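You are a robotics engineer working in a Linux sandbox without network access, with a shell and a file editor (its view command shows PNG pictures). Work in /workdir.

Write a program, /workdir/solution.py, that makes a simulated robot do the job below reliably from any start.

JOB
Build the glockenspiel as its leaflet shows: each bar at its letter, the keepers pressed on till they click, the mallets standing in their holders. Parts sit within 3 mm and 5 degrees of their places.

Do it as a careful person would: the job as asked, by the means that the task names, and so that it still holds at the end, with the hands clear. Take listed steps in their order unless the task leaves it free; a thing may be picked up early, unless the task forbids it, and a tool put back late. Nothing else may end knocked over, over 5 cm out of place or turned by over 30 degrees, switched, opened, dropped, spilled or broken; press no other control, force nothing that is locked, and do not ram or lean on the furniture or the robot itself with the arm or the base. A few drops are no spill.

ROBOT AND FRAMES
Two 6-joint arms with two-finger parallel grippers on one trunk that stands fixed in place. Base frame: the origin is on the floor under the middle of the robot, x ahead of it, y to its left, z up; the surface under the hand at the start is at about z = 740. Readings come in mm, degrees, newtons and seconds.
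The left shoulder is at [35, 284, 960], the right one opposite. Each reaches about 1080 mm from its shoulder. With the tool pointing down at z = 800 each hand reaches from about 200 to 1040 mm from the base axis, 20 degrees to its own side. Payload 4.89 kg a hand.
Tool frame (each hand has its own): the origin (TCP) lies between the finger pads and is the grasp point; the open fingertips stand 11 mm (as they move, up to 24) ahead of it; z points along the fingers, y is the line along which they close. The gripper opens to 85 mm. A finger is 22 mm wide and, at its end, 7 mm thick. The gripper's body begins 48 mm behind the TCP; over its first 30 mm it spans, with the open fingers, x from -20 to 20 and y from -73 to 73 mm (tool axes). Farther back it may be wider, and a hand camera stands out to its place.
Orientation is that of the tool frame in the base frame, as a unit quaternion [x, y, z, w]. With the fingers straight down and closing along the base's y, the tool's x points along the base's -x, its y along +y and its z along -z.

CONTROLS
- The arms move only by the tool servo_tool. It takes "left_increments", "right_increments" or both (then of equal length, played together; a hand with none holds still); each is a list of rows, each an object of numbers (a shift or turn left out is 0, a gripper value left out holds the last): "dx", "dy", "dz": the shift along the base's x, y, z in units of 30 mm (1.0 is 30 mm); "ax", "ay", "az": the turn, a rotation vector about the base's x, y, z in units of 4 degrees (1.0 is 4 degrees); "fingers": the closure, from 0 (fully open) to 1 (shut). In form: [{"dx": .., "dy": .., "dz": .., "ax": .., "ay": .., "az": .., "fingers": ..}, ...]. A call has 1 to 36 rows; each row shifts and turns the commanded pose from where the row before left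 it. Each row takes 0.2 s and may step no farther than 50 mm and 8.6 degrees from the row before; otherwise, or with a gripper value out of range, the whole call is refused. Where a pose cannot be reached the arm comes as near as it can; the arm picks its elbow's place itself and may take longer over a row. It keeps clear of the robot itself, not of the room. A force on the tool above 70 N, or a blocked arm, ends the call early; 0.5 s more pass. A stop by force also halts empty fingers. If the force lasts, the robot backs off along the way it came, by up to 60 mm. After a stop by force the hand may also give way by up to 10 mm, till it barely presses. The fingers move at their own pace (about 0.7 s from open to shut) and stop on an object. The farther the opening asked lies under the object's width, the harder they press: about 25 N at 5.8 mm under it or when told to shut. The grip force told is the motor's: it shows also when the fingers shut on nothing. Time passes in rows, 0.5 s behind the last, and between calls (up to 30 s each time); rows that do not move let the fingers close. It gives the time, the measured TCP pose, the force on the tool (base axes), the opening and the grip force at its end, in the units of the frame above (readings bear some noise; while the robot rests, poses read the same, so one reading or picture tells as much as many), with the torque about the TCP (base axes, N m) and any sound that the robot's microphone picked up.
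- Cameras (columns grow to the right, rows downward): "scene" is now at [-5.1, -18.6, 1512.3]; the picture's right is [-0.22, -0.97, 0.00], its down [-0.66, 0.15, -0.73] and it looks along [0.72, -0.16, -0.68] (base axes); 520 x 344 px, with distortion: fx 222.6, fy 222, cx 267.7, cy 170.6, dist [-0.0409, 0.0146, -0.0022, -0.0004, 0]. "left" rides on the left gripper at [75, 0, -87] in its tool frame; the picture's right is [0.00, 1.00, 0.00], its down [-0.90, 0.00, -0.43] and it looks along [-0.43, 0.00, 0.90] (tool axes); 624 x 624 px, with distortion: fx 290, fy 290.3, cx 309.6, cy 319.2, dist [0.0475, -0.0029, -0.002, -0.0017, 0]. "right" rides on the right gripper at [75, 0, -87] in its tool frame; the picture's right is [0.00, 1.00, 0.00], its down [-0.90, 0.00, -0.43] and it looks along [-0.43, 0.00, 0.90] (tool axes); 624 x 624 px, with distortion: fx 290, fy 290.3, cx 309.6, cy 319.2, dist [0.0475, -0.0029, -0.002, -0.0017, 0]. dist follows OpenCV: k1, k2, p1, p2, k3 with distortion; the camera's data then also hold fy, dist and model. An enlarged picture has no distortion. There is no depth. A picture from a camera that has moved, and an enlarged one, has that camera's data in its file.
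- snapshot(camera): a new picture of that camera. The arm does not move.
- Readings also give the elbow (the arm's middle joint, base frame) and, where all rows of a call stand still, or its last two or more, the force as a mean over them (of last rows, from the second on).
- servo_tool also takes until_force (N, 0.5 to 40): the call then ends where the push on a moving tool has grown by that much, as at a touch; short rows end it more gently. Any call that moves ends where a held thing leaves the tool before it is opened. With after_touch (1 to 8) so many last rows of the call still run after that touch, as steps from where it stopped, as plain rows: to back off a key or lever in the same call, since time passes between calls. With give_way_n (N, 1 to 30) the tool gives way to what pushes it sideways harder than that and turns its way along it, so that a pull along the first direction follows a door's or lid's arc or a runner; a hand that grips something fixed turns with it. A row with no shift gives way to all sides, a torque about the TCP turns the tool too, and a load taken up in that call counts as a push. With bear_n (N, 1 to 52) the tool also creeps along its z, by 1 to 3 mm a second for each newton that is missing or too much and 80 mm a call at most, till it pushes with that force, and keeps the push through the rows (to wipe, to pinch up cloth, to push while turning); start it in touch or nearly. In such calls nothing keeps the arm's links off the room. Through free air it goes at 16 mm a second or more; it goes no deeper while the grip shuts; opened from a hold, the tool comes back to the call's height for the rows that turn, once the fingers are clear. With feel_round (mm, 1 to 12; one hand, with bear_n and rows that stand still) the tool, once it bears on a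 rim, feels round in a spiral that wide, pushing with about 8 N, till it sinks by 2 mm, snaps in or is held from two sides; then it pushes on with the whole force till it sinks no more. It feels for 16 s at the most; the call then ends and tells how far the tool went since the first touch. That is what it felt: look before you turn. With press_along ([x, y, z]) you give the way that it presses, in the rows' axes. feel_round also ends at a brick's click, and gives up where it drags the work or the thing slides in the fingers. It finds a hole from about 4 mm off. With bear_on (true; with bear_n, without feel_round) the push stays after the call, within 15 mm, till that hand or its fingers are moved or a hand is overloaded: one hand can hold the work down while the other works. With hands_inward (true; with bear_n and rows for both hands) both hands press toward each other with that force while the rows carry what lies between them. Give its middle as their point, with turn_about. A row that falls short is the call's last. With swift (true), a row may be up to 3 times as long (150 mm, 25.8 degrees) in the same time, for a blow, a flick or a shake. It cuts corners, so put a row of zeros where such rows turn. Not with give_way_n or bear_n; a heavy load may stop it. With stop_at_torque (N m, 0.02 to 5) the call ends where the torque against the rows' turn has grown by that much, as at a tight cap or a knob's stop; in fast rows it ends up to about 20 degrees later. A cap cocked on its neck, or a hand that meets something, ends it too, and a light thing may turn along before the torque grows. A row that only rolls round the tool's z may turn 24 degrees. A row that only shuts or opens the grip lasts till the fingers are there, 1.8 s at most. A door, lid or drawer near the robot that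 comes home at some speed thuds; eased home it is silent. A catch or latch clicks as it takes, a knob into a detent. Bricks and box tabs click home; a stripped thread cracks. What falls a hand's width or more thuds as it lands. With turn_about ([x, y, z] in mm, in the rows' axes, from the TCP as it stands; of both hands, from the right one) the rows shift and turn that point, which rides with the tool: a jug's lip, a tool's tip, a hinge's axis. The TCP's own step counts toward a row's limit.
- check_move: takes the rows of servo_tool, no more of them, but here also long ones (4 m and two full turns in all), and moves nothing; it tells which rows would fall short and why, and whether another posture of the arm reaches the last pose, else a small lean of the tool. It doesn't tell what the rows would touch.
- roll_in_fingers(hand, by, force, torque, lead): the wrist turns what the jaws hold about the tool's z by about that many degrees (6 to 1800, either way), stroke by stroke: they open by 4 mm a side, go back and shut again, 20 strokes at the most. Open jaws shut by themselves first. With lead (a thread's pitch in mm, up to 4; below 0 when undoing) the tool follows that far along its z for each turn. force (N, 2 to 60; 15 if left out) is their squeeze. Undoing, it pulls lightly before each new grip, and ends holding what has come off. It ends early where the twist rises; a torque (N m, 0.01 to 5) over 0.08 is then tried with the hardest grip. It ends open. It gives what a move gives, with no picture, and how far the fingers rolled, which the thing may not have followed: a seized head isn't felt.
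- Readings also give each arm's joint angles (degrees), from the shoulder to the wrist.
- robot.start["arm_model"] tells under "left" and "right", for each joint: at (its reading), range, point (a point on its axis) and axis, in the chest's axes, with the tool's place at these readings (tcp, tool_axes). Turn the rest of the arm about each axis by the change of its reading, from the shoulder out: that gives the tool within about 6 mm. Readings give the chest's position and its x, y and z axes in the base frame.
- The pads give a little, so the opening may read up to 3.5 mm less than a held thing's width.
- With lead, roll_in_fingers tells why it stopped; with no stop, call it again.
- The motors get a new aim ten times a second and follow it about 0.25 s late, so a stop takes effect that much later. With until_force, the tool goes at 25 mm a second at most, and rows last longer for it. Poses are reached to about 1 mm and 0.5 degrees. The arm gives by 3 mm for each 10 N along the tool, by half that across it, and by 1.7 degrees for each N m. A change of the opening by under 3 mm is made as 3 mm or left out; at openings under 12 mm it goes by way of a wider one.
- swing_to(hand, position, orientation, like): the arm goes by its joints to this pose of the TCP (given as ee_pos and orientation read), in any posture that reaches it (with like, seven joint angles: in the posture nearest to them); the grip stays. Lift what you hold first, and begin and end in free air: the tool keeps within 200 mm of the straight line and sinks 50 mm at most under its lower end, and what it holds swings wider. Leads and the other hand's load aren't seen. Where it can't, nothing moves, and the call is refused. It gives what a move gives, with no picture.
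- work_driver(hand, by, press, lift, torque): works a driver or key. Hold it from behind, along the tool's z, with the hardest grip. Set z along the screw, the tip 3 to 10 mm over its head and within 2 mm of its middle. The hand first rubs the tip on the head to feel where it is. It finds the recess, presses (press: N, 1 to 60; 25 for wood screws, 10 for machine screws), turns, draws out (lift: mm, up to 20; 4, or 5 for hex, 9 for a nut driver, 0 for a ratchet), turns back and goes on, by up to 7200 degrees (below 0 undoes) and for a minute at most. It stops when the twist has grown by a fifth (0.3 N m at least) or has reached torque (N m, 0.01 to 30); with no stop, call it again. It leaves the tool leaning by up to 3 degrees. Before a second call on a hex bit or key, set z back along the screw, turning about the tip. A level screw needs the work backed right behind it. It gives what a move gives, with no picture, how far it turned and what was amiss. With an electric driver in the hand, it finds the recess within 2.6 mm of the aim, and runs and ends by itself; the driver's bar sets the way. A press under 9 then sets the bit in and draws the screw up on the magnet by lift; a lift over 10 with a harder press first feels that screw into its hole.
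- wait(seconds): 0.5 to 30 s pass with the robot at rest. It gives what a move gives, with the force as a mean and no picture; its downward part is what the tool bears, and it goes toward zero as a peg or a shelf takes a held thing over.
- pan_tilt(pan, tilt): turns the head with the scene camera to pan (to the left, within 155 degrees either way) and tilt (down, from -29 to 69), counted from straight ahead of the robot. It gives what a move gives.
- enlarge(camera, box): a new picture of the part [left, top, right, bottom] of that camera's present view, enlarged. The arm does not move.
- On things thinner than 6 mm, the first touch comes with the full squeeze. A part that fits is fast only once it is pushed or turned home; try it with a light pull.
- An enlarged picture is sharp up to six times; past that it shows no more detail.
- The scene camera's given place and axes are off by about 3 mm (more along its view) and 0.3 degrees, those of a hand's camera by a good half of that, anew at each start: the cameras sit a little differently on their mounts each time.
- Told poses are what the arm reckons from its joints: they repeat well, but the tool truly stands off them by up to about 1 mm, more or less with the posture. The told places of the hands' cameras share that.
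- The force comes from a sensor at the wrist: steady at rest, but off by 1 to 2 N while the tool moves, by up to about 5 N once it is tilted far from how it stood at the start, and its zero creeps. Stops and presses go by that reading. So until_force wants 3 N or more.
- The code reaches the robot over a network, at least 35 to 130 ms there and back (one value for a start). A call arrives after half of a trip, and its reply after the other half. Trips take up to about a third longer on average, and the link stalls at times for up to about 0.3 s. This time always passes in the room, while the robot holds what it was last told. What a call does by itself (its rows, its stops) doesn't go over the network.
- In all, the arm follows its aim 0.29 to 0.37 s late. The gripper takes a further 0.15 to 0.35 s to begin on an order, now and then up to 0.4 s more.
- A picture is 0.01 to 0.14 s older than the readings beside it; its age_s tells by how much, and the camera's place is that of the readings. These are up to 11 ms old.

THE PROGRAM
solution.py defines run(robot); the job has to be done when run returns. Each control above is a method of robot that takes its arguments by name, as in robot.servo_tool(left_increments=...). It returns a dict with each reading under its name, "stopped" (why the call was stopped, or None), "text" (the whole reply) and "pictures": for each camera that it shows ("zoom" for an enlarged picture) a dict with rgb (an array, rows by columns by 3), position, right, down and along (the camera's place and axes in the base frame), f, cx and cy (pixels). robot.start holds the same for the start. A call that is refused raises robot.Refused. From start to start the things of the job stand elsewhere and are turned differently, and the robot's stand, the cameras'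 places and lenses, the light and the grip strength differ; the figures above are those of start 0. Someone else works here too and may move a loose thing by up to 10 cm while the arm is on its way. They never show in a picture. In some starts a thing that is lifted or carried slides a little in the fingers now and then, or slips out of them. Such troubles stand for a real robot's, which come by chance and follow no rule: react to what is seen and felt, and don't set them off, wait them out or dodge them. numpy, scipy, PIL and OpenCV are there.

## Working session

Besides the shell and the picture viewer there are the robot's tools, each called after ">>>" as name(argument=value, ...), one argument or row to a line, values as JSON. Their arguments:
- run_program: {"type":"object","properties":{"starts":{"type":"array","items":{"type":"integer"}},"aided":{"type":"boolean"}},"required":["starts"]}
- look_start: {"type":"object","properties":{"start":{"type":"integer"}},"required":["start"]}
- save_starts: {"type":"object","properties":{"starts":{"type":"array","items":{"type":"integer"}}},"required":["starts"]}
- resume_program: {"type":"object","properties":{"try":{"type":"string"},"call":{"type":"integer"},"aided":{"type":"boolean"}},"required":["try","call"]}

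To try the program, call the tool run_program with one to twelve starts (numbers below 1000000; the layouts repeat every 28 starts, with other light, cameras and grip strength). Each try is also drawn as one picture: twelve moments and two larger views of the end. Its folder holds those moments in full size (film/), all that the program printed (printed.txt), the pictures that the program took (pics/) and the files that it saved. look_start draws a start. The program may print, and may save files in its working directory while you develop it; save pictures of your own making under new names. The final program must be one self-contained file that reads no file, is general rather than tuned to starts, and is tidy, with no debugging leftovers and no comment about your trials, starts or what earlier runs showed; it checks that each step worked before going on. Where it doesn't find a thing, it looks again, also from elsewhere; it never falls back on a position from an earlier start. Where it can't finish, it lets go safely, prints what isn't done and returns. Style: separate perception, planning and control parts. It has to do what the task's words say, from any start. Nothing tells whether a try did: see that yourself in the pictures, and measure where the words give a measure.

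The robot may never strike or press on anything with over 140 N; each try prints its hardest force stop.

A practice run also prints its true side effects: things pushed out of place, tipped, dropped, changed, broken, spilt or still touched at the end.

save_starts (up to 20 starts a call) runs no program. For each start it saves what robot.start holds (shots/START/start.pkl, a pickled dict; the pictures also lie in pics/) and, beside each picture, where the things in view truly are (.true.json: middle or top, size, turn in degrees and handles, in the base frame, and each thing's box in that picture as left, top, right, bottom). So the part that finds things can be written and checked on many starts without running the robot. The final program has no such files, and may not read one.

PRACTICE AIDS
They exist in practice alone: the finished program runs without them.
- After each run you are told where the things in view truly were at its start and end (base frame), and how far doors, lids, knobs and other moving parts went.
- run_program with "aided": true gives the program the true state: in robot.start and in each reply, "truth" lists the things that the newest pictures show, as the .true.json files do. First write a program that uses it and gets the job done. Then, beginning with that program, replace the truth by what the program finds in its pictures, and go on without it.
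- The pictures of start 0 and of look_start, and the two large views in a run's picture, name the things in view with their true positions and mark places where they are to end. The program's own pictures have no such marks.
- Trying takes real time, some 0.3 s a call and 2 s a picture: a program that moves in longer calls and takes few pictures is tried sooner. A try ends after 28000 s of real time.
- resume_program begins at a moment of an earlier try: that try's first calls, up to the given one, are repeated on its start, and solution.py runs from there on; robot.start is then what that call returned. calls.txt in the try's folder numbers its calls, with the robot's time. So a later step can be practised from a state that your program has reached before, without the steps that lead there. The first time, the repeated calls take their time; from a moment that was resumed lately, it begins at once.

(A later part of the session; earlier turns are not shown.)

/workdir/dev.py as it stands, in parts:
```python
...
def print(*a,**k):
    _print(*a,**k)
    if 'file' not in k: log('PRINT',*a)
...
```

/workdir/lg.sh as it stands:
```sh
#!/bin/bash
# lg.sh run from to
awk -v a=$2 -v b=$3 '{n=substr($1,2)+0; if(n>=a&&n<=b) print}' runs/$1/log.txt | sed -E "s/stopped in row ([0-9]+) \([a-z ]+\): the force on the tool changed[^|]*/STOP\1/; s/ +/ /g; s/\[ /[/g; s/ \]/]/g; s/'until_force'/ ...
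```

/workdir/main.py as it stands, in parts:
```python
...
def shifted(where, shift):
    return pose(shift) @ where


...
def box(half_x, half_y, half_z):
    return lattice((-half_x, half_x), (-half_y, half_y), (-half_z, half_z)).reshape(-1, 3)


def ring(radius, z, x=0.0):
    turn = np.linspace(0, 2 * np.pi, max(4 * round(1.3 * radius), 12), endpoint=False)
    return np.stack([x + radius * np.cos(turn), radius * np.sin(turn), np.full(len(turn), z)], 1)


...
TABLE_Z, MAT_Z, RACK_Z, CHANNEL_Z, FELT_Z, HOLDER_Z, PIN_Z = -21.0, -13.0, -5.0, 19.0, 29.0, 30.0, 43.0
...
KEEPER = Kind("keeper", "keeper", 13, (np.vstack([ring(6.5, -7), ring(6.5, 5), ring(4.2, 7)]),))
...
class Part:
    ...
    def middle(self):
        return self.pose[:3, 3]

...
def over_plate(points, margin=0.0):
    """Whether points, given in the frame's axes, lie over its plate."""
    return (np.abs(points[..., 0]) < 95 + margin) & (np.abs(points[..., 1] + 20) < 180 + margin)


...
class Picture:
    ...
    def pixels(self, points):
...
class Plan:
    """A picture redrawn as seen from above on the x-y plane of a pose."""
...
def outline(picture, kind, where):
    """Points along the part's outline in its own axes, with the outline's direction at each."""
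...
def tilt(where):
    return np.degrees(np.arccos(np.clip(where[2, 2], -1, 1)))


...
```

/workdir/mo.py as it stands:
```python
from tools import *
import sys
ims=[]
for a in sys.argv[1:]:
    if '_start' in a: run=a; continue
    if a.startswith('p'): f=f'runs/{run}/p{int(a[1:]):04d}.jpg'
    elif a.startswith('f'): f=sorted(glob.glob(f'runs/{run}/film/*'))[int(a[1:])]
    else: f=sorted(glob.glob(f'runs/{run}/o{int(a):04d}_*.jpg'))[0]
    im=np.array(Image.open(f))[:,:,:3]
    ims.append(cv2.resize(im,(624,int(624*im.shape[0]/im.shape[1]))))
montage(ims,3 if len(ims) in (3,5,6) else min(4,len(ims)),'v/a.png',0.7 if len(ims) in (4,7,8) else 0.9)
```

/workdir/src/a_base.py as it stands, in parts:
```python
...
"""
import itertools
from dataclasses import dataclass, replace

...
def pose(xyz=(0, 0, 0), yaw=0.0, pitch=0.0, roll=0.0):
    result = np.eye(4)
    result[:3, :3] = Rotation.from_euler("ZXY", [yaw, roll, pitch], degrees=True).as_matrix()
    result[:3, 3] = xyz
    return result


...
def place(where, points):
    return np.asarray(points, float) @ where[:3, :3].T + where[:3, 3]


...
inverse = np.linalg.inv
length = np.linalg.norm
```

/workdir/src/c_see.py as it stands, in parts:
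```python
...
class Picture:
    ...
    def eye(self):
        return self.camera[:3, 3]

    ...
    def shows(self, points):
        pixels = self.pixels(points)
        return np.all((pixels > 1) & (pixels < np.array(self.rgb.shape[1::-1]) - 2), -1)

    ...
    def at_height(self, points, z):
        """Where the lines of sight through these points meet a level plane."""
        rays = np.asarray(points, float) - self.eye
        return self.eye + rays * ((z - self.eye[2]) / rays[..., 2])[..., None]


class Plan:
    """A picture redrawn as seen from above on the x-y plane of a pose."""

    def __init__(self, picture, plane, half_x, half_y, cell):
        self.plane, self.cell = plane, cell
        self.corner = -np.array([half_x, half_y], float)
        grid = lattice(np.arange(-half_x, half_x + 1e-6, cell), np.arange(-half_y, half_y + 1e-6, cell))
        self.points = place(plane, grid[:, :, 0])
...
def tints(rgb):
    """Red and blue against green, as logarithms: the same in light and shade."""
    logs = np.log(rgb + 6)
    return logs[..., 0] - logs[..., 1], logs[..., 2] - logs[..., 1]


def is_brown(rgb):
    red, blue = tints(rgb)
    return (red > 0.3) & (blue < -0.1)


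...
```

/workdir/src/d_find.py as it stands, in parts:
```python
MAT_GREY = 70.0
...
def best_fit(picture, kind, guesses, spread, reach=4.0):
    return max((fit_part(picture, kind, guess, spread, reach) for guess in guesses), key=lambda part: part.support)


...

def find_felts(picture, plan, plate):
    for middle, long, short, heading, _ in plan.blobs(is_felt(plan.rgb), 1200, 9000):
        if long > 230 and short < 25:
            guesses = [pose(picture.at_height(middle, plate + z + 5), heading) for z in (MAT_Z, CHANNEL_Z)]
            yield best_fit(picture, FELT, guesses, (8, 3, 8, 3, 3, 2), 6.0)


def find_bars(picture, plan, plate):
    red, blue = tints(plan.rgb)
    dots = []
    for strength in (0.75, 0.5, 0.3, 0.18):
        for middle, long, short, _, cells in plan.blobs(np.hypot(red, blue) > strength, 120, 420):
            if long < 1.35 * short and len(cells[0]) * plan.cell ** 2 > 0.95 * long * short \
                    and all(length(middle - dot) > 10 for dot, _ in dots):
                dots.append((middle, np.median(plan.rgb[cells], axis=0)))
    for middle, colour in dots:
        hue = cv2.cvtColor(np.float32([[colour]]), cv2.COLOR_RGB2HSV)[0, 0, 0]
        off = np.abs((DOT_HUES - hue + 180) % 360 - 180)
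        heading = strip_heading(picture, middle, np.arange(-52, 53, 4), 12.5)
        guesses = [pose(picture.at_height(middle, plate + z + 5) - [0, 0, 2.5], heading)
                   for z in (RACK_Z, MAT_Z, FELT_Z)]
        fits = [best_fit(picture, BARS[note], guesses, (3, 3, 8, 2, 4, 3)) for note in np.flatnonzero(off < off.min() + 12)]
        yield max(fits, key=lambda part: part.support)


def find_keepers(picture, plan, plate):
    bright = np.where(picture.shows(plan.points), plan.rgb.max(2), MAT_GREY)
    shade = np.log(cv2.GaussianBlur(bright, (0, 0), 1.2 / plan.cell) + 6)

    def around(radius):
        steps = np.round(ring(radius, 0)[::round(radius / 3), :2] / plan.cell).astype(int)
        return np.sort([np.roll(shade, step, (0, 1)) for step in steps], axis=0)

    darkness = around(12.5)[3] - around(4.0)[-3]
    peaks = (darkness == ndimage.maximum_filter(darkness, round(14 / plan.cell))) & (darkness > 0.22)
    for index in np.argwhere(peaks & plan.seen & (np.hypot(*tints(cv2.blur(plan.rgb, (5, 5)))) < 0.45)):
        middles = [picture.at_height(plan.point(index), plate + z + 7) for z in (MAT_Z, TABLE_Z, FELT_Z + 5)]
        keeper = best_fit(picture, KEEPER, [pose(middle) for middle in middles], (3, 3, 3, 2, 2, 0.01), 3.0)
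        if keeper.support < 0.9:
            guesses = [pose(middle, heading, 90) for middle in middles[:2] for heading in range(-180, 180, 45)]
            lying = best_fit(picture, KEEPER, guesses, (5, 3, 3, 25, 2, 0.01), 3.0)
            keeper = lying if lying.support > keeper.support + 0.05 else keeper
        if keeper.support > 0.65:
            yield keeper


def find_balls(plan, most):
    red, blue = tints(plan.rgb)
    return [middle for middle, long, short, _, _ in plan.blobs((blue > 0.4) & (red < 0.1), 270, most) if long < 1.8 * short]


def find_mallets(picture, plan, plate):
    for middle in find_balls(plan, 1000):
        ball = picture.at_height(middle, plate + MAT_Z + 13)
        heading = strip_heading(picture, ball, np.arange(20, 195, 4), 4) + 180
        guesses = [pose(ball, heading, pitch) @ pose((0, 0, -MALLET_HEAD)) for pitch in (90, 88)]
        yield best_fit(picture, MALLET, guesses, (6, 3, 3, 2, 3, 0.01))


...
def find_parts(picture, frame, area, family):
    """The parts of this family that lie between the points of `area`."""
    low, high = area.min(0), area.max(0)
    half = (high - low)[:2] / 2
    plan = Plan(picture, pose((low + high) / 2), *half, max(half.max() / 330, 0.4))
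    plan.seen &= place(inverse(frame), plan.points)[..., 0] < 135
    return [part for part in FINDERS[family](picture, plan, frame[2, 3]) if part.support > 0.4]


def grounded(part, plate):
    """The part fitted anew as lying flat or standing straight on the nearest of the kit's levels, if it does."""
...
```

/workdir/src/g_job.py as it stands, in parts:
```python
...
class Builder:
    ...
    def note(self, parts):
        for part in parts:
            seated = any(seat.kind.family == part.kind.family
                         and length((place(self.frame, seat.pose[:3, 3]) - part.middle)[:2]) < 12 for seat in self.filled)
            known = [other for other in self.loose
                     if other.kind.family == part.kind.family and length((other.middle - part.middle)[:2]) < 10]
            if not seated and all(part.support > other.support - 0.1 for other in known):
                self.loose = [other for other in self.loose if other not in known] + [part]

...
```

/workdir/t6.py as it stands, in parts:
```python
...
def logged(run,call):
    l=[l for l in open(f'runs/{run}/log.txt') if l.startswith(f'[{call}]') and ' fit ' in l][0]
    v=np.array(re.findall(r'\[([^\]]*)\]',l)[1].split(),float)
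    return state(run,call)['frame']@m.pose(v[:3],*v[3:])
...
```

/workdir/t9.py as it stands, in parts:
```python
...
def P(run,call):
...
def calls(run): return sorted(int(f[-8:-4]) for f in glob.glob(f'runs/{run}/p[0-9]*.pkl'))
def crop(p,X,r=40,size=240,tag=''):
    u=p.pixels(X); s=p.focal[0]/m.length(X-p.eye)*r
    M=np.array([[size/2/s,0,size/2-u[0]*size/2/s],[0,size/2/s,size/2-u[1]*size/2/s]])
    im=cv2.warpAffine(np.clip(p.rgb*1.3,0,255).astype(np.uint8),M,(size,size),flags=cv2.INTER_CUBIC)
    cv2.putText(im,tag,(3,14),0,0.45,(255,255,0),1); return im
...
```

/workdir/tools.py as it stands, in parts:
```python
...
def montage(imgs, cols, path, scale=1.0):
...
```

```bash
cd /workdir && python3 - <<'E'
def sub(f,a,b):
    s=open(f).read(); assert s.count(a)==1,(f,a,s.count(a)); open(f,'w').write(s.replace(a,b))
s=open('src/d_find.py').read()
i=s.index('def find_keepers'); j=s.index('def find_balls')
new='''def find_keepers(picture, plan, frame):
    bright = np.where(picture.shows(plan.points), plan.rgb.max(2), MAT_GREY)
    shade = np.log(cv2.GaussianBlur(bright, (0, 0), 1.2 / plan.cell) + 6)

    def around(radius):
        steps = np.round(ring(radius, 0)[::round(radius / 3), :2] / plan.cell).astype(int)
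        return np.sort([np.roll(shade, step, (0, 1)) for step in steps], axis=0)

    ground = around(12.5)[3]
    darkness = ground - around(4.0)[-3]
    peaks = (darkness == ndimage.maximum_filter(darkness, round(14 / plan.cell))) & (darkness > 0.22)
    for index in np.argwhere(peaks & plan.seen & (np.hypot(*tints(cv2.blur(plan.rgb, (5, 5)))) < 0.45)):
        point = plan.point(index)
        dark = picture.dark_patches(np.exp(ground[tuple(index)]) - 6, 2.0 / length(point - picture.eye))
        on_frame = over_plate(place(inverse(frame), point), -10)
        levels = frame[2, 3] + np.array((0, FELT_Z + 5) if on_frame else (MAT_Z, TABLE_Z))
        middles = [picture.at_height(point, level + 7) for level in levels]
        keeper = best_fit(dark, KEEPER, [pose(middle) for middle in middles], (3, 3, 2, 2, 2, 0.01), 3.0)
        if keeper.support < 0.9:
            guesses = [pose(middle, heading, 90) for middle in middles for heading in range(-180, 180, 45)]
            lying = best_fit(dark, KEEPER, guesses, (2, 3, 3, 25, 2, 0.01), 3.0)
            keeper = lying if lying.support > keeper.support + 0.05 else keeper
        if keeper.support > (0.85 if on_frame else 0.6):
            yield replace(keeper, picture=picture)


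'''
s=s[:i]+new+s[j:]
s=s.replace('def find_felts(picture, plan, plate):','def find_felts(picture, plan, frame):').replace('picture.at_height(middle, plate + z + 5), heading) for z in (MAT_Z, CHANNEL_Z)','picture.at_height(middle, frame[2, 3] + z + 5), heading) for z in (MAT_Z, CHANNEL_Z)')
s=s.replace('def find_bars(picture, plan, plate):','def find_bars(picture, plan, frame):').replace('picture.at_height(middle, plate + z + 5) - [0, 0, 2.5]','picture.at_height(middle, frame[2, 3] + z + 5) - [0, 0, 2.5]')
s=s.replace('def find_mallets(picture, plan, plate):','def find_mallets(picture, plan, frame):').replace('plate + MAT_Z + 13','frame[2, 3] + MAT_Z + 13')
s=s.replace('FINDERS[family](picture, plan, frame[2, 3])','FINDERS[family](picture, plan, frame)')
open('src/d_find.py','w').write(s)
sub('src/c_see.py','''        return self.eye + rays * ((z - self.eye[2]) / rays[..., 2])[..., None]
''','''        return self.eye + rays * ((z - self.eye[2]) / rays[..., 2])[..., None]

    def dark_patches(self, brightness, thinnest):
        """A grey copy that keeps only what is darker than this and wider than this angle (in radians)."""
        size = 2 * round(thinnest * self.focal[0] / 2) + 1
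        grey = cv2.morphologyEx(np.minimum(self.rgb.max(2), np.float32(brightness)), cv2.MORPH_CLOSE, np.ones((size, size)))
        result = copy.copy(self)
        result.rgb = np.dstack([grey] * 3)
        return result
''')
sub('src/a_base.py','import itertools\n','import copy\nimport itertools\n')
E
python3 mk.py e0.py
cat > t11.py <<'E'
from t9 import *
import time,re,warnings
warnings.simplefilter('ignore')
np.set_printoptions(precision=1,suppress=True,linewidth=200)
def area_of(p):
    h,w=p.rgb.shape[:2]; z=p.frame[2,3]-6
    c=np.array([[0,0],[w,0],[0,h],[w,h],[w/2,h/2]]); r=np.c_[(c-p.middle)/p.focal,np.ones(5)]
    X=p.at_height(m.place(p.camera,r*100),z); half=np.minimum(np.ptp(X[:4],axis=0)/2*0.85,(85,110,0))
    return m.box(*half)+X[4]
for run in sys.argv[1:]:
    log=open(f'runs/{run}/log.txt').read().splitlines()
    a=[int(l[1:l.index(']')]) for l in log if 'SEAT keeper of low C' in l][0]
    b=([int(l[1:l.index(']')]) for l in log if 'SEAT far mallet' in l]+[9999])[0]
    skip={int(l[1:l.index(']')]) for l in log if re.search('track|fit (take|fit_held|sits)',l)}
    ex={int(l[1:l.index(']')]) for l in log if 'examine' in l}
    groups=[];T=0;n=0
    for c in calls(run):
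        if not a<c<min(b,800) or c in skip: continue
        p=P(run,c); t=time.time(); ps=m.find_parts(p,p.frame,area_of(p),'keeper'); T+=time.time()-t;n+=1
        for q in ps:
            if c in ex: q=m.grounded(q,p.frame[2,3])
            L=m.place(m.inverse(p.frame),q.middle); item=(c,c in ex,L,m.tilt(q.pose),q.support)
            for g in groups:
                if m.length((g[0][2]-L)[:2])<15: g.append(item); break
            else: groups.append([item])
    print(run,n,'pics %.2fs each'%(T/n))
    for g in groups:
        L=g[0][2]
        if L[2]>30 and g[0][3]<30: continue
        print('  ',L[:2].round(),' '.join('%s%d:z%d%s%.2f'%('*'*e,c,L[2],'L' if t>45 else 'S',s) for c,e,L,t,s in g[:7]))
E
python3 t11.py 023_start5 023_start8 020_start26 023_start2 023_start11
```

```text
023_start5 281 pics 0.35s each
   [-191.  216.] 281:z-4S0.88 283:z-5S0.92 *304:z-5S0.93
   [-180.  323.] *287:z-5S0.90
   [-232.  264.] *325:z-5S0.89
   [-219. -396.] 369:z-15S0.80 *406:z-13S0.93 *423:z-13S0.95
   [-187. -378.] 369:z-4S0.86 371:z-3S0.77 *406:z-5S0.96
   [-221. -277.] 370:z-3S0.77 *389:z-5S0.95
   [-171. -259.] 370:z-5S0.75 372:z-4S0.77 *374:z-5S0.94
   [-228.  355.] 583:z-6L0.66 799:z-13L0.72
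023_start8 206 pics 0.46s each
   [-178.  308.] 376:z-4S0.86 378:z-3S0.90 *380:z-5S0.87
   [-195.  130.] 396:z-4S0.85 *401:z-5S0.88
   [-160. -222.] 418:z-6S0.73 461:z-5S0.82 483:z-3S0.81 485:z-4S0.90 *487:z-5S0.93
   [-222.  238.] *428:z-5S0.96
   [-147.  282.] *445:z-5S0.97
   [-221. -365.] 482:z-4S0.94 *520:z-5S0.95
   [-221. -280.] 483:z-4S0.91 537:z-3S0.81 585:z-3S0.81 623:z-4S0.87 *626:z-5S0.95
   [-181. -322.] 484:z-3S0.89 *502:z-5S0.94
   [-224.  336.] 617:z-6S0.93 722:z-5S0.92 766:z-4S0.87 *769:z-5S0.84
020_start26 48 pics 0.42s each
   [-203.  290.] *282:z-5S0.94
   [-204.  135.] *303:z-5S0.92
   [-222.  239.] *321:z-5S0.97
   [-184. -234.] *340:z-5S0.97
   [-237. -296.] *360:z-5S0.97
   [-209. -365.] *378:z-5S0.95
   [-222.  325.] *422:z-5S0.92
   [68. 53.] 477:z8S0.97
   [ 45. 421.] 484:z-14L0.72
   [-235. -400.] *513:z-14L0.86
   [-133. -100.] *528:z-5S0.96
023_start2 25 pics 0.47s each
   [-225.  232.] 278:z-3S0.81 *301:z-5S0.97
   [-236.  361.] 279:z-16L0.88 *335:z-14L0.83
   [-186.  275.] 281:z-4S0.68 *283:z-5S0.85
   [-199.  112.] *320:z-5S0.95
   [-133. -100.] *354:z-5S0.96
   [-174. -241.] 372:z-5S0.97 374:z-5S0.72 383:z-4S0.80 385:z-3S0.82 *387:z-5S0.94
   [-211. -370.] 382:z-4S0.95 *441:z-5S0.97
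   [-151. -351.] 382:z-3S0.92 384:z-3S0.93 *423:z-5S0.96
   [-213. -284.] 383:z-10S0.64 *406:z-5S0.95
023_start11 47 pics 0.44s each
   [-188.  271.] 286:z-4S0.77 *288:z-5S0.96
   [-226.  226.] *305:z-5S0.97
   [-228.  291.] *322:z-5S0.96
   [-146. -206.] 341:z-5S0.95 343:z-5S0.97 *357:z-5S0.96
   [-206.  181.] 342:z-5S0.77 344:z-5S0.86 *346:z-5S0.90
   [-147.  159.] 380:z-5S0.78 382:z-5S0.91 *384:z-5S0.94
   [-163. -330.] *431:z-5S0.93
   [-207. -409.] 452:z-14L0.76 *475:z-14L0.82
   [-205. -289.] 453:z-4S0.81 455:z-10S0.64 *457:z-5S0.93
   [-133. -100.] *491:z-5S0.95
```

```bash
cd /workdir && cat > t12.py <<'E'
from t9 import *
import warnings
warnings.simplefilter('ignore')
np.set_printoptions(precision=1,suppress=True,linewidth=200)
ims=[]
_b=m.best_fit
def bf(pic,*a,**k):
    q=_b(pic,*a,**k); im=np.clip(pic.rgb*1.5,0,255).astype(np.uint8).copy()
    for u in pic.pixels(m.place(q.pose,m.outline(pic,q.kind,q.pose)[0])): cv2.circle(im,(int(round(u[0])),int(round(u[1]))),1,(0,255,0),-1)
    p2=m.copy.copy(pic); p2.rgb=im/1.3
    ims.append(crop(p2,q.middle,25,300,'%d %.2f z%.0f'%(c,q.support,q.middle[2]-760.7))); return q
m.best_fit=bf
for a in sys.argv[1:]:
    if '_start' in a: run=a; continue
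    c,x,y=map(int,a.split(','))
    p=P(run,c); X=m.place(p.frame,(x,y,-10)); ims.append(crop(p,X,25,300,str(c)))
    print(c,[(q.middle,q.support) for q in m.find_parts(p,p.frame,m.box(31,31,0)+X,'keeper')])
montage(ims,6,'v/a.png')
E
python3 t12.py 023_start5 534,-226,355 748,-226,355 583,-226,355 968,-226,355 020_start26 477,68,53 484,45,421
```

```text
534 []
748 []
583 [(array([713.9, 210.7, 754.4]), np.float64(0.6556647167213863))]
968 []
477 [(array([1006.4,  -91.8,  771.4]), np.float64(0.8750589998254829))]
484 []
```

View /workdir/v/a.png

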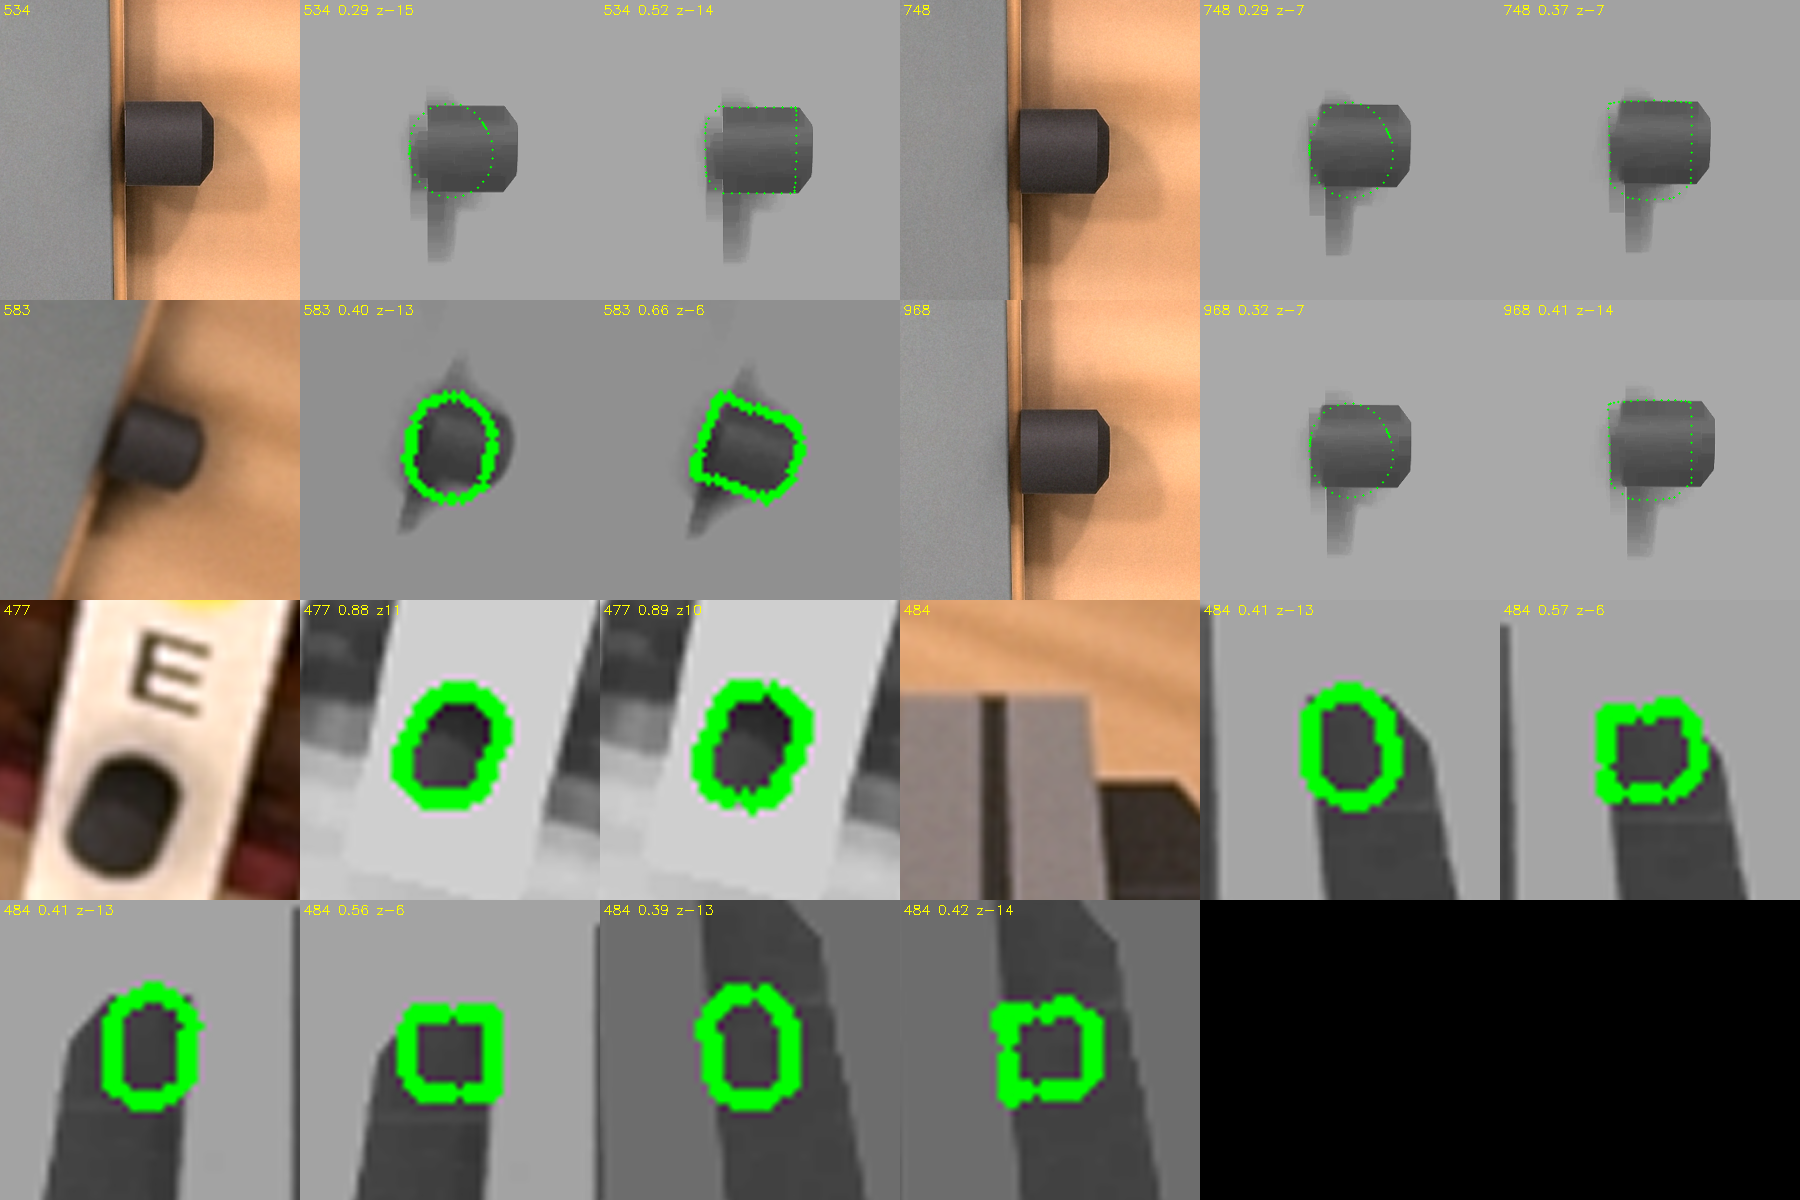

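```bash
cd /workdir && python3 - <<'E'
def sub(f,a,b):
    s=open(f).read(); assert s.count(a)==1,(f,a,s.count(a)); open(f,'w').write(s.replace(a,b))
s=open('src/d_find.py').read()
i=s.index('def find_keepers'); j=s.index('def find_balls')
new='''def black_spots(picture, plan):
    """The middle of each black patch of a keeper's size, and how light the ground around it is."""
    light = np.where(picture.shows(plan.points), lightness(plan.rgb), MAT_GREY)
    shade = np.log(cv2.GaussianBlur(light, (0, 0), 1.2 / plan.cell) + 6)

    def around(radius):
        steps = np.round(ring(radius, 0)[::round(radius / 3), :2] / plan.cell).astype(int)
        return np.sort([np.roll(shade, step, (0, 1)) for step in steps], axis=0)

    ground, inside = around(12.5)[3], around(4.0)[-3]
    darkness = ground - inside
    peaks = (darkness == ndimage.maximum_filter(darkness, round(14 / plan.cell))) & (darkness > 0.22)
    for index in zip(*np.nonzero(peaks & plan.seen & (np.hypot(*tints(cv2.blur(plan.rgb, (5, 5)))) < 0.45))):
        patch = (shade < inside[index] + 0.4 * darkness[index]) & (length(plan.points - plan.points[index], axis=2) < 13)
        yield plan.points[patch].mean(0), np.exp(ground[index]) - 6


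def find_keepers(picture, plan, frame):
    for point, ground in black_spots(picture, plan):
        dark = picture.dark_patches(ground, 2.0 / length(point - picture.eye))
        on_frame = over_plate(place(inverse(frame), point), -10)
        levels = frame[2, 3] + np.array((0, FELT_Z + 5) if on_frame else (MAT_Z, TABLE_Z))
        middles = [picture.at_height(point, level + 7) for level in levels]
        keeper = best_fit(dark, KEEPER, [pose(middle) for middle in middles], (3, 3, 2, 2, 2, 0.01), 3.0)
        if keeper.support < 0.9:
            guesses = [pose(middle, heading, 90) for middle in middles for heading in range(-180, 180, 45)]
            lying = best_fit(dark, KEEPER, guesses, (2, 3, 3, 25, 2, 0.01), 3.0)
            keeper = lying if lying.support > keeper.support + 0.05 else keeper
        if keeper.support > (0.85 if on_frame else 0.62):
            yield replace(keeper, picture=picture)


'''
s=s[:i]+new+s[j:]
open('src/d_find.py','w').write(s)
sub('src/c_see.py','''        grey = cv2.morphologyEx(np.minimum(self.rgb.max(2), np.float32(brightness)), cv2.MORPH_CLOSE, np.ones((size, size)))
''','''        grey = cv2.morphologyEx(np.minimum(lightness(self.rgb), np.float32(light)), cv2.MORPH_CLOSE, np.ones((size, size)))
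''')
sub('src/c_see.py','def dark_patches(self, brightness, thinnest)','def dark_patches(self, light, thinnest)')
sub('src/c_see.py','''def is_brown(rgb):''','''def lightness(rgb):
    """How far a colour is from black; warm colours count extra, so that shadows on wood stay light."""
    return rgb.max(-1) + 2 * np.maximum(rgb[..., 0] - 1.3 * rgb[..., 2], 0)


def is_brown(rgb):''')
sub('src/g_job.py','''            seated = any(seat.kind.family == part.kind.family
                         and length((place(self.frame, seat.pose[:3, 3]) - part.middle)[:2]) < 12 for seat in self.filled)
''','''            seats = [place(self.frame, seat.pose[:3, 3]) for seat in self.filled if seat.kind.family == part.kind.family]
            seated = any(length(part.picture.at_height(part.middle, seat[2]) - seat) < 12 for seat in seats)
''')
E
python3 mk.py e0.py; python3 t11.py 023_start5 023_start8 020_start26 023_start2 023_start11 023_start12 023_start18| cut -c1-150
```

```text
023_start5 281 pics 0.43s each
   [-191.  216.] 281:z-4S0.88 283:z-5S0.92 *304:z-5S0.93
   [-226.  357.] 282:z-14S0.64 529:z-15L0.68 531:z-15L0.66 532:z-15L0.72 *534:z-14L0.92 682:z-15L0.71 745:z-15L0.67
   [-180.  323.] *287:z-5S0.90
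   [-232.  264.] *325:z-5S0.89
   [-219. -397.] 369:z-16S0.81 *406:z-13S0.93 *423:z-13S0.95
   [-187. -378.] 369:z-4S0.82 371:z-3S0.74 *406:z-5S0.96
   [-221. -277.] 370:z-3S0.77 *389:z-5S0.95
   [-171. -259.] 370:z-4S0.75 372:z-4S0.77 *374:z-5S0.94
023_start8 206 pics 0.53s each
   [-223.  240.] 375:z-3S0.81 396:z-3S0.82 423:z-5S0.87 *428:z-5S0.96
   [-196.  131.] 375:z-4S0.82 377:z-4S0.86 396:z-4S0.81 398:z-4S0.85 *401:z-5S0.88
   [-225.  338.] 376:z-4S0.78 424:z-4S0.68 441:z-4S0.68 472:z-4S0.69 596:z-4S0.70 617:z-15L0.79 699:z-4S0.75
   [-178.  308.] 376:z-4S0.86 378:z-3S0.89 *380:z-5S0.87
   [-160. -221.] 418:z-5S0.96 420:z-4S0.96 461:z-4S0.96 463:z-12L0.71 483:z-4S0.80 485:z-4S0.90 *487:z-5S0.93
   [-147.  283.] 441:z-4S0.80 443:z-3S0.92 *445:z-5S0.97
   [-221. -365.] 482:z-4S0.95 *520:z-5S0.95
   [-181. -322.] 482:z-3S0.79 484:z-3S0.89 *502:z-5S0.94
   [-221. -280.] 483:z-3S0.91 537:z-3S0.81 585:z-10S0.64 621:z-4S0.93 623:z-4S0.93 *626:z-5S0.95
020_start26 48 pics 0.43s each
   [-203.  290.] *282:z-5S0.94
   [-204.  135.] *303:z-5S0.92
   [-222.  239.] *321:z-5S0.97
   [-184. -234.] *340:z-5S0.97
   [-237. -296.] *360:z-5S0.97
   [-235. -400.] *378:z-14L0.71 469:z-13L0.64 *513:z-14L0.86
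   [-209. -365.] *378:z-5S0.95
   [-222.  325.] *422:z-5S0.92
   [ 47. -83.] 471:z7S0.91
   [ 44. 421.] 484:z-13L0.68
   [-133. -100.] *528:z-5S0.96
023_start2 25 pics 0.51s each
   [-225.  232.] 278:z-3S0.81 *301:z-5S0.97
   [-199.  113.] 278:z-4S0.75 *320:z-5S0.95
   [-236.  361.] 279:z-16L0.83 *335:z-14L0.83
   [-186.  275.] 281:z-4S0.68 *283:z-5S0.85
   [-133. -100.] *354:z-5S0.96
   [-174. -241.] 372:z-5S0.97 374:z-5S0.72 383:z-4S0.81 385:z-3S0.83 *387:z-5S0.94
   [-211. -370.] 382:z-4S0.95 *441:z-5S0.97
   [-151. -351.] 382:z-3S0.92 384:z-3S0.93 *423:z-5S0.96
   [-213. -285.] 383:z-3S0.84 *406:z-5S0.95
023_start11 47 pics 0.51s each
   [-188.  271.] 286:z-4S0.77 *288:z-5S0.96
   [-226.  226.] *305:z-5S0.97
   [-228.  291.] *322:z-5S0.96
   [-146. -206.] 341:z-6S0.95 343:z-5S0.97 *357:z-5S0.97
   [-206.  182.] 342:z-5S0.77 344:z-5S0.86 *346:z-5S0.90
   [-147.  159.] 380:z-5S0.78 382:z-5S0.91 *384:z-5S0.94
   [-163. -330.] *431:z-5S0.93
   [-207. -409.] 452:z-14L0.66 *475:z-14L0.82
   [-205. -289.] 453:z-4S0.80 455:z-5S0.85 *457:z-5S0.93
   [-133. -100.] *491:z-5S0.95
023_start12 92 pics 0.64s each
   [-169.  210.] 282:z-4S0.63 284:z-4S0.67 346:z-5S0.90 359:z-5S0.69 457:z-5S0.91 480:z-5S0.93 499:z-4S0.64
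   [-229.  315.] 283:z-4S0.68 *328:z-5S0.93
   [-161.  295.] 285:z-5S0.75 *287:z-5S0.94
   [-229.  268.] *308:z-5S0.92
   [-163. -192.] 345:z-6S0.84 347:z-5S0.84 368:z-5S0.69 370:z-5S0.74 *372:z-5S0.92
   [-220. -365.] 367:z-6S0.71 *424:z-5S0.87
   [-170. -319.] 367:z-5S0.80 369:z-5S0.82 *407:z-5S0.89
   [-205. -263.] 368:z-6S0.73 *390:z-5S0.89
023_start18 75 pics 0.66s each
   [-185.  183.] 270:z-4S0.62 272:z-4S0.76 *290:z-5S0.91
   [-189.  268.] 273:z-4S0.93 *275:z-5S0.90
   [-237.  249.] *306:z-5S0.89
   [-231.  309.] *312:z-5S0.84
   [-194.  221.] 337:z-4S0.76 339:z-4S0.87 474:z-4S0.82 476:z-4S0.84 *479:z-5S0.94
   [-196. -378.] 347:z-4S0.87 349:z-4S0.87 *407:z-5S0.95
   [-150. -273.] 348:z-5S0.86 350:z-5S0.91 *352:z-5S0.93
   [-129. -305.] 349:z-5S0.90 *352:z-5S0.94 *385:z-5S0.93
   [-200. -292.] 350:z-4S0.89 *368:z-5S0.93
```

```bash
cd /workdir && python3 - <<'E'
def sub(f,a,b):
    s=open(f).read(); assert s.count(a)==1,(f,a,s.count(a)); open(f,'w').write(s.replace(a,b))
sub('src/d_find.py','(0.85 if on_frame else 0.62)','(0.85 if on_frame else 0.55)')
E
grep -n "SEAT far mallet" runs/023_start12/log.txt; ./lg.sh 023_start12 540 570 200; for r in 023_start8 023_start11 023_start18 023_start2; do awk '/SEAT far mallet/{f=1} f' runs/$r/log.txt | grep -E "  take|track|fit end" | sed -E "s/ +/ /g; s/\[ /[/g; s/ \]/]/g; s/\.([0-9])[0-9]/.\1/g" | cut -c1-150| head -3; done
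```

```text
263:[537] SEAT far mallet t 797.1
[541] examine mallet [-237.6 -22.1 -3.5] s0.5 -> [-236.5 -22.7 -0.3 -89.6 90.6 -0.]
[541] take right cost 23 [-236.5 -20.1 -3.3 -89.6 40.6 -0.] -> [25.0 -180.7 129.4 -0. -50. 0.]
[543] fit take mallet s0.6 [-236.7 -22.9 -0.3 -89.8 90.5 -0.0] d [0.0 -0.1 0.1 0.1 -0.0 -0.] off 0.5
[546] r 15 {uf: 5} [-236.4 -20.1 -3.0 -89.9 40.7 0.0] F [1.2 -2.6 3.6] T [-0.3 1.4 1.] gap 14.8 0.1 
[547] r 1 {} [-235.6 -20.3 -2.6 -89.9 40.8 0.2] F [3.8 -2.7 4.1] T [0.1 0.9 0.9] gap 7.7 33.6 
[548] r 4 {uf: 12} [-236.1 -19.9 12.9 -89.9 40.7 0.0] F [0. -2.4 2.8] T [0. 0.3 -0.1] gap 7.7 33.8 
[552] r 27 {uf: 3} [-57.4 -181.5 129.4 0.1 -49.6 -0.2] F [2.5 0.4 1.4] T [-0.7 2.2 -0.6] gap 7.7 33.7 STOP19
[553] track False [938.0 -244.6 761.2 -0.1]
[553] PRINT far mallet: the frame's letters do not show
[556] fit fit_held mallet s0.3 [-237.9 -19.9 75.7 -89.8 88.0 0.0] d [-2.3 -1.0 -2.6 0.0 -2.4 -0.0] off 1.6
[558] r 13 {uf: 3} [-235.0 -22.2 -0.7 -89.7 43.4 0.1] F [1.3 -2.2 4.5] T [-1.7 1.7 1.4] gap 7.7 34.1 STOP10
[559] r 1 {} [-235.0 -22.2 -0.7 -89.7 43.4 0.1] F [1.5 -2.5 4.1] T [-1.2 1.8 1.4] gap 14.5 0.0 
[562] track True [938.8 -244.6 761.3 -0.2]
[564] examine mallet [-237.3 -23.2 -0.3] s1.0 -> [-236.7 -25.0 0.0 -89.3 90.1 0.0]
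[564] take right cost 23 [-236.7 -22.4 -2.9 -89.3 40.1 0.0] -> [25.0 -180.7 129.4 -0. -50. 0.]
[566] fit take mallet s0.7 [-236.9 -25.0 -0.4 -89.5 90.0 0.0] d [0.5 -0.1 0.0 0.1 -0.1 -0.] off 0.6
[568] r 15 {uf: 5} [-236.3 -22. -3.3 -89.4 39.8 0.2] F [1.2 -2.6 3.7] T [-0.3 1.5 1.1] gap 14.5 0.1 
[569] r 1 {} [-236.2 -22. -3.3 -89.5 39.8 0.2] F [1.5 -2.6 4.1] T [-0.2 1.4 0.9] gap 7.7 34.0 
[570] r 4 {uf: 12} [-236.4 -22.1 13.1 -89.4 39.8 0.2] F [1.2 -2.2 3.2] T [-0.7 1.4 1.] gap 7.7 33.5 
[788] take right cost 23 [-237.7 -20.2 -3.8 -89.8 41.5 0.] -> [25.0 -180.7 129.4 -0. -50. 0.]
[801] track True [941.7 -46.4 760.5 -0.1]
[802] fit end s0.7 [-60.2 -180.9 132. -0.2 -1.3 0.1] d [0.0 -1.0 0. 0.1 -1.3 0.] tip [-57.1 -180.6 0.0]
[511] take right cost 23 [-231.3 -32.0 -2.6 -87.5 40.2 -0.] -> [25.0 -180.7 129.4 -0. -50. 0.]
[523] track True [933.7 -192.7 760.4 -2.3]
[524] fit end s0.7 [-59.8 -181.4 132.0 -0.1 0.1 -0.0] d [0. -0.5 0. 0.0 0.0 -0.] tip [-60.1 -181.4 0.0]
[501] take right cost 23 [-228.9 -35.3 -3.3 -86.9 41.2 -0.] -> [25.0 -180.7 129.4 -0. -50. 0.]
[512] track True [933.8 -189.8 760.7 -2.8]
[513] fit end s0.6 [-60.4 -179.5 132.0 -0.1 -0.5 -0.2] d [0.0 0.8 0. 0.1 -0.7 0.] tip [-59.0 -180.0 0.0]
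[458] take right cost 23 [-234.5 -27.0 -2.8 -88.6 40.5 0.] -> [25.0 -180.7 129.4 -0. -50. 0.]
[470] track True [886.7 -92.6 760.8 -1.3]
[471] fit end s0.7 [-60.9 -180.3 132.0 -0.1 0.2 0.3] d [0.0 0.0 -0. -0.0 0.2 0.] tip [-61.6 -179.5 0.0]
```

```bash
cd /workdir && python3 mo.py 023_start12 p553 023_start11 p523 524; cat > t13.py <<'E'
from t9 import *
run,c=sys.argv[1],int(sys.argv[2]); p=P(run,c)
for number,letter in enumerate(m.LETTERS):
    middle=m.place(p.frame,letter)
    for reach in (12.0,7.5,7.5):
        plan=m.Plan(p,m.shifted(p.frame,middle-p.frame[:3,3]),reach,reach,0.3)
        if plan.seen.mean()<0.7: print(number,'unseen'); break
        green=plan.rgb[...,1]; ground,ink=np.percentile(green[plan.seen],(35,97))
        if ink<1.3*ground+8: print(number,'faint',ground,ink); break
        weight=np.clip((green-ground)/(ink-ground)-0.25,0,0.6); middle=plan.point(m.ndimage.center_of_mass(weight))
    else:
        rim=np.ones(green.shape,bool); rim[3:-3,3:-3]=False
        print(number,'brown %.2f rim %.3f area %.0f'%(m.is_brown(plan.rgb[rim]).mean(),(weight[rim]>0.15).mean(),(weight>0.25).sum()*0.09),plan.seen.all(),(m.place(m.inverse(p.frame),middle)-letter).round(1),'g %.0f ink %.0f'%(ground,ink),[np.median(t).round(2) for t in m.tints(plan.rgb[rim])])
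E
python3 t13.py 023_start12 553
```

```text
0 unseen
1 unseen
2 unseen
3 unseen
4 unseen
5 brown 1.00 rim 0.082 area 42 True [-0.2 -0.1  0. ] g 64 ink 252 [np.float32(0.63), np.float32(-0.52)]
6 brown 1.00 rim 0.033 area 58 True [-0.1 -0.1  0. ] g 63 ink 243 [np.float32(0.61), np.float32(-0.46)]
7 brown 1.00 rim 0.000 area 39 True [-0. -0.  0.] g 71 ink 257 [np.float32(0.59), np.float32(-0.39)]
```

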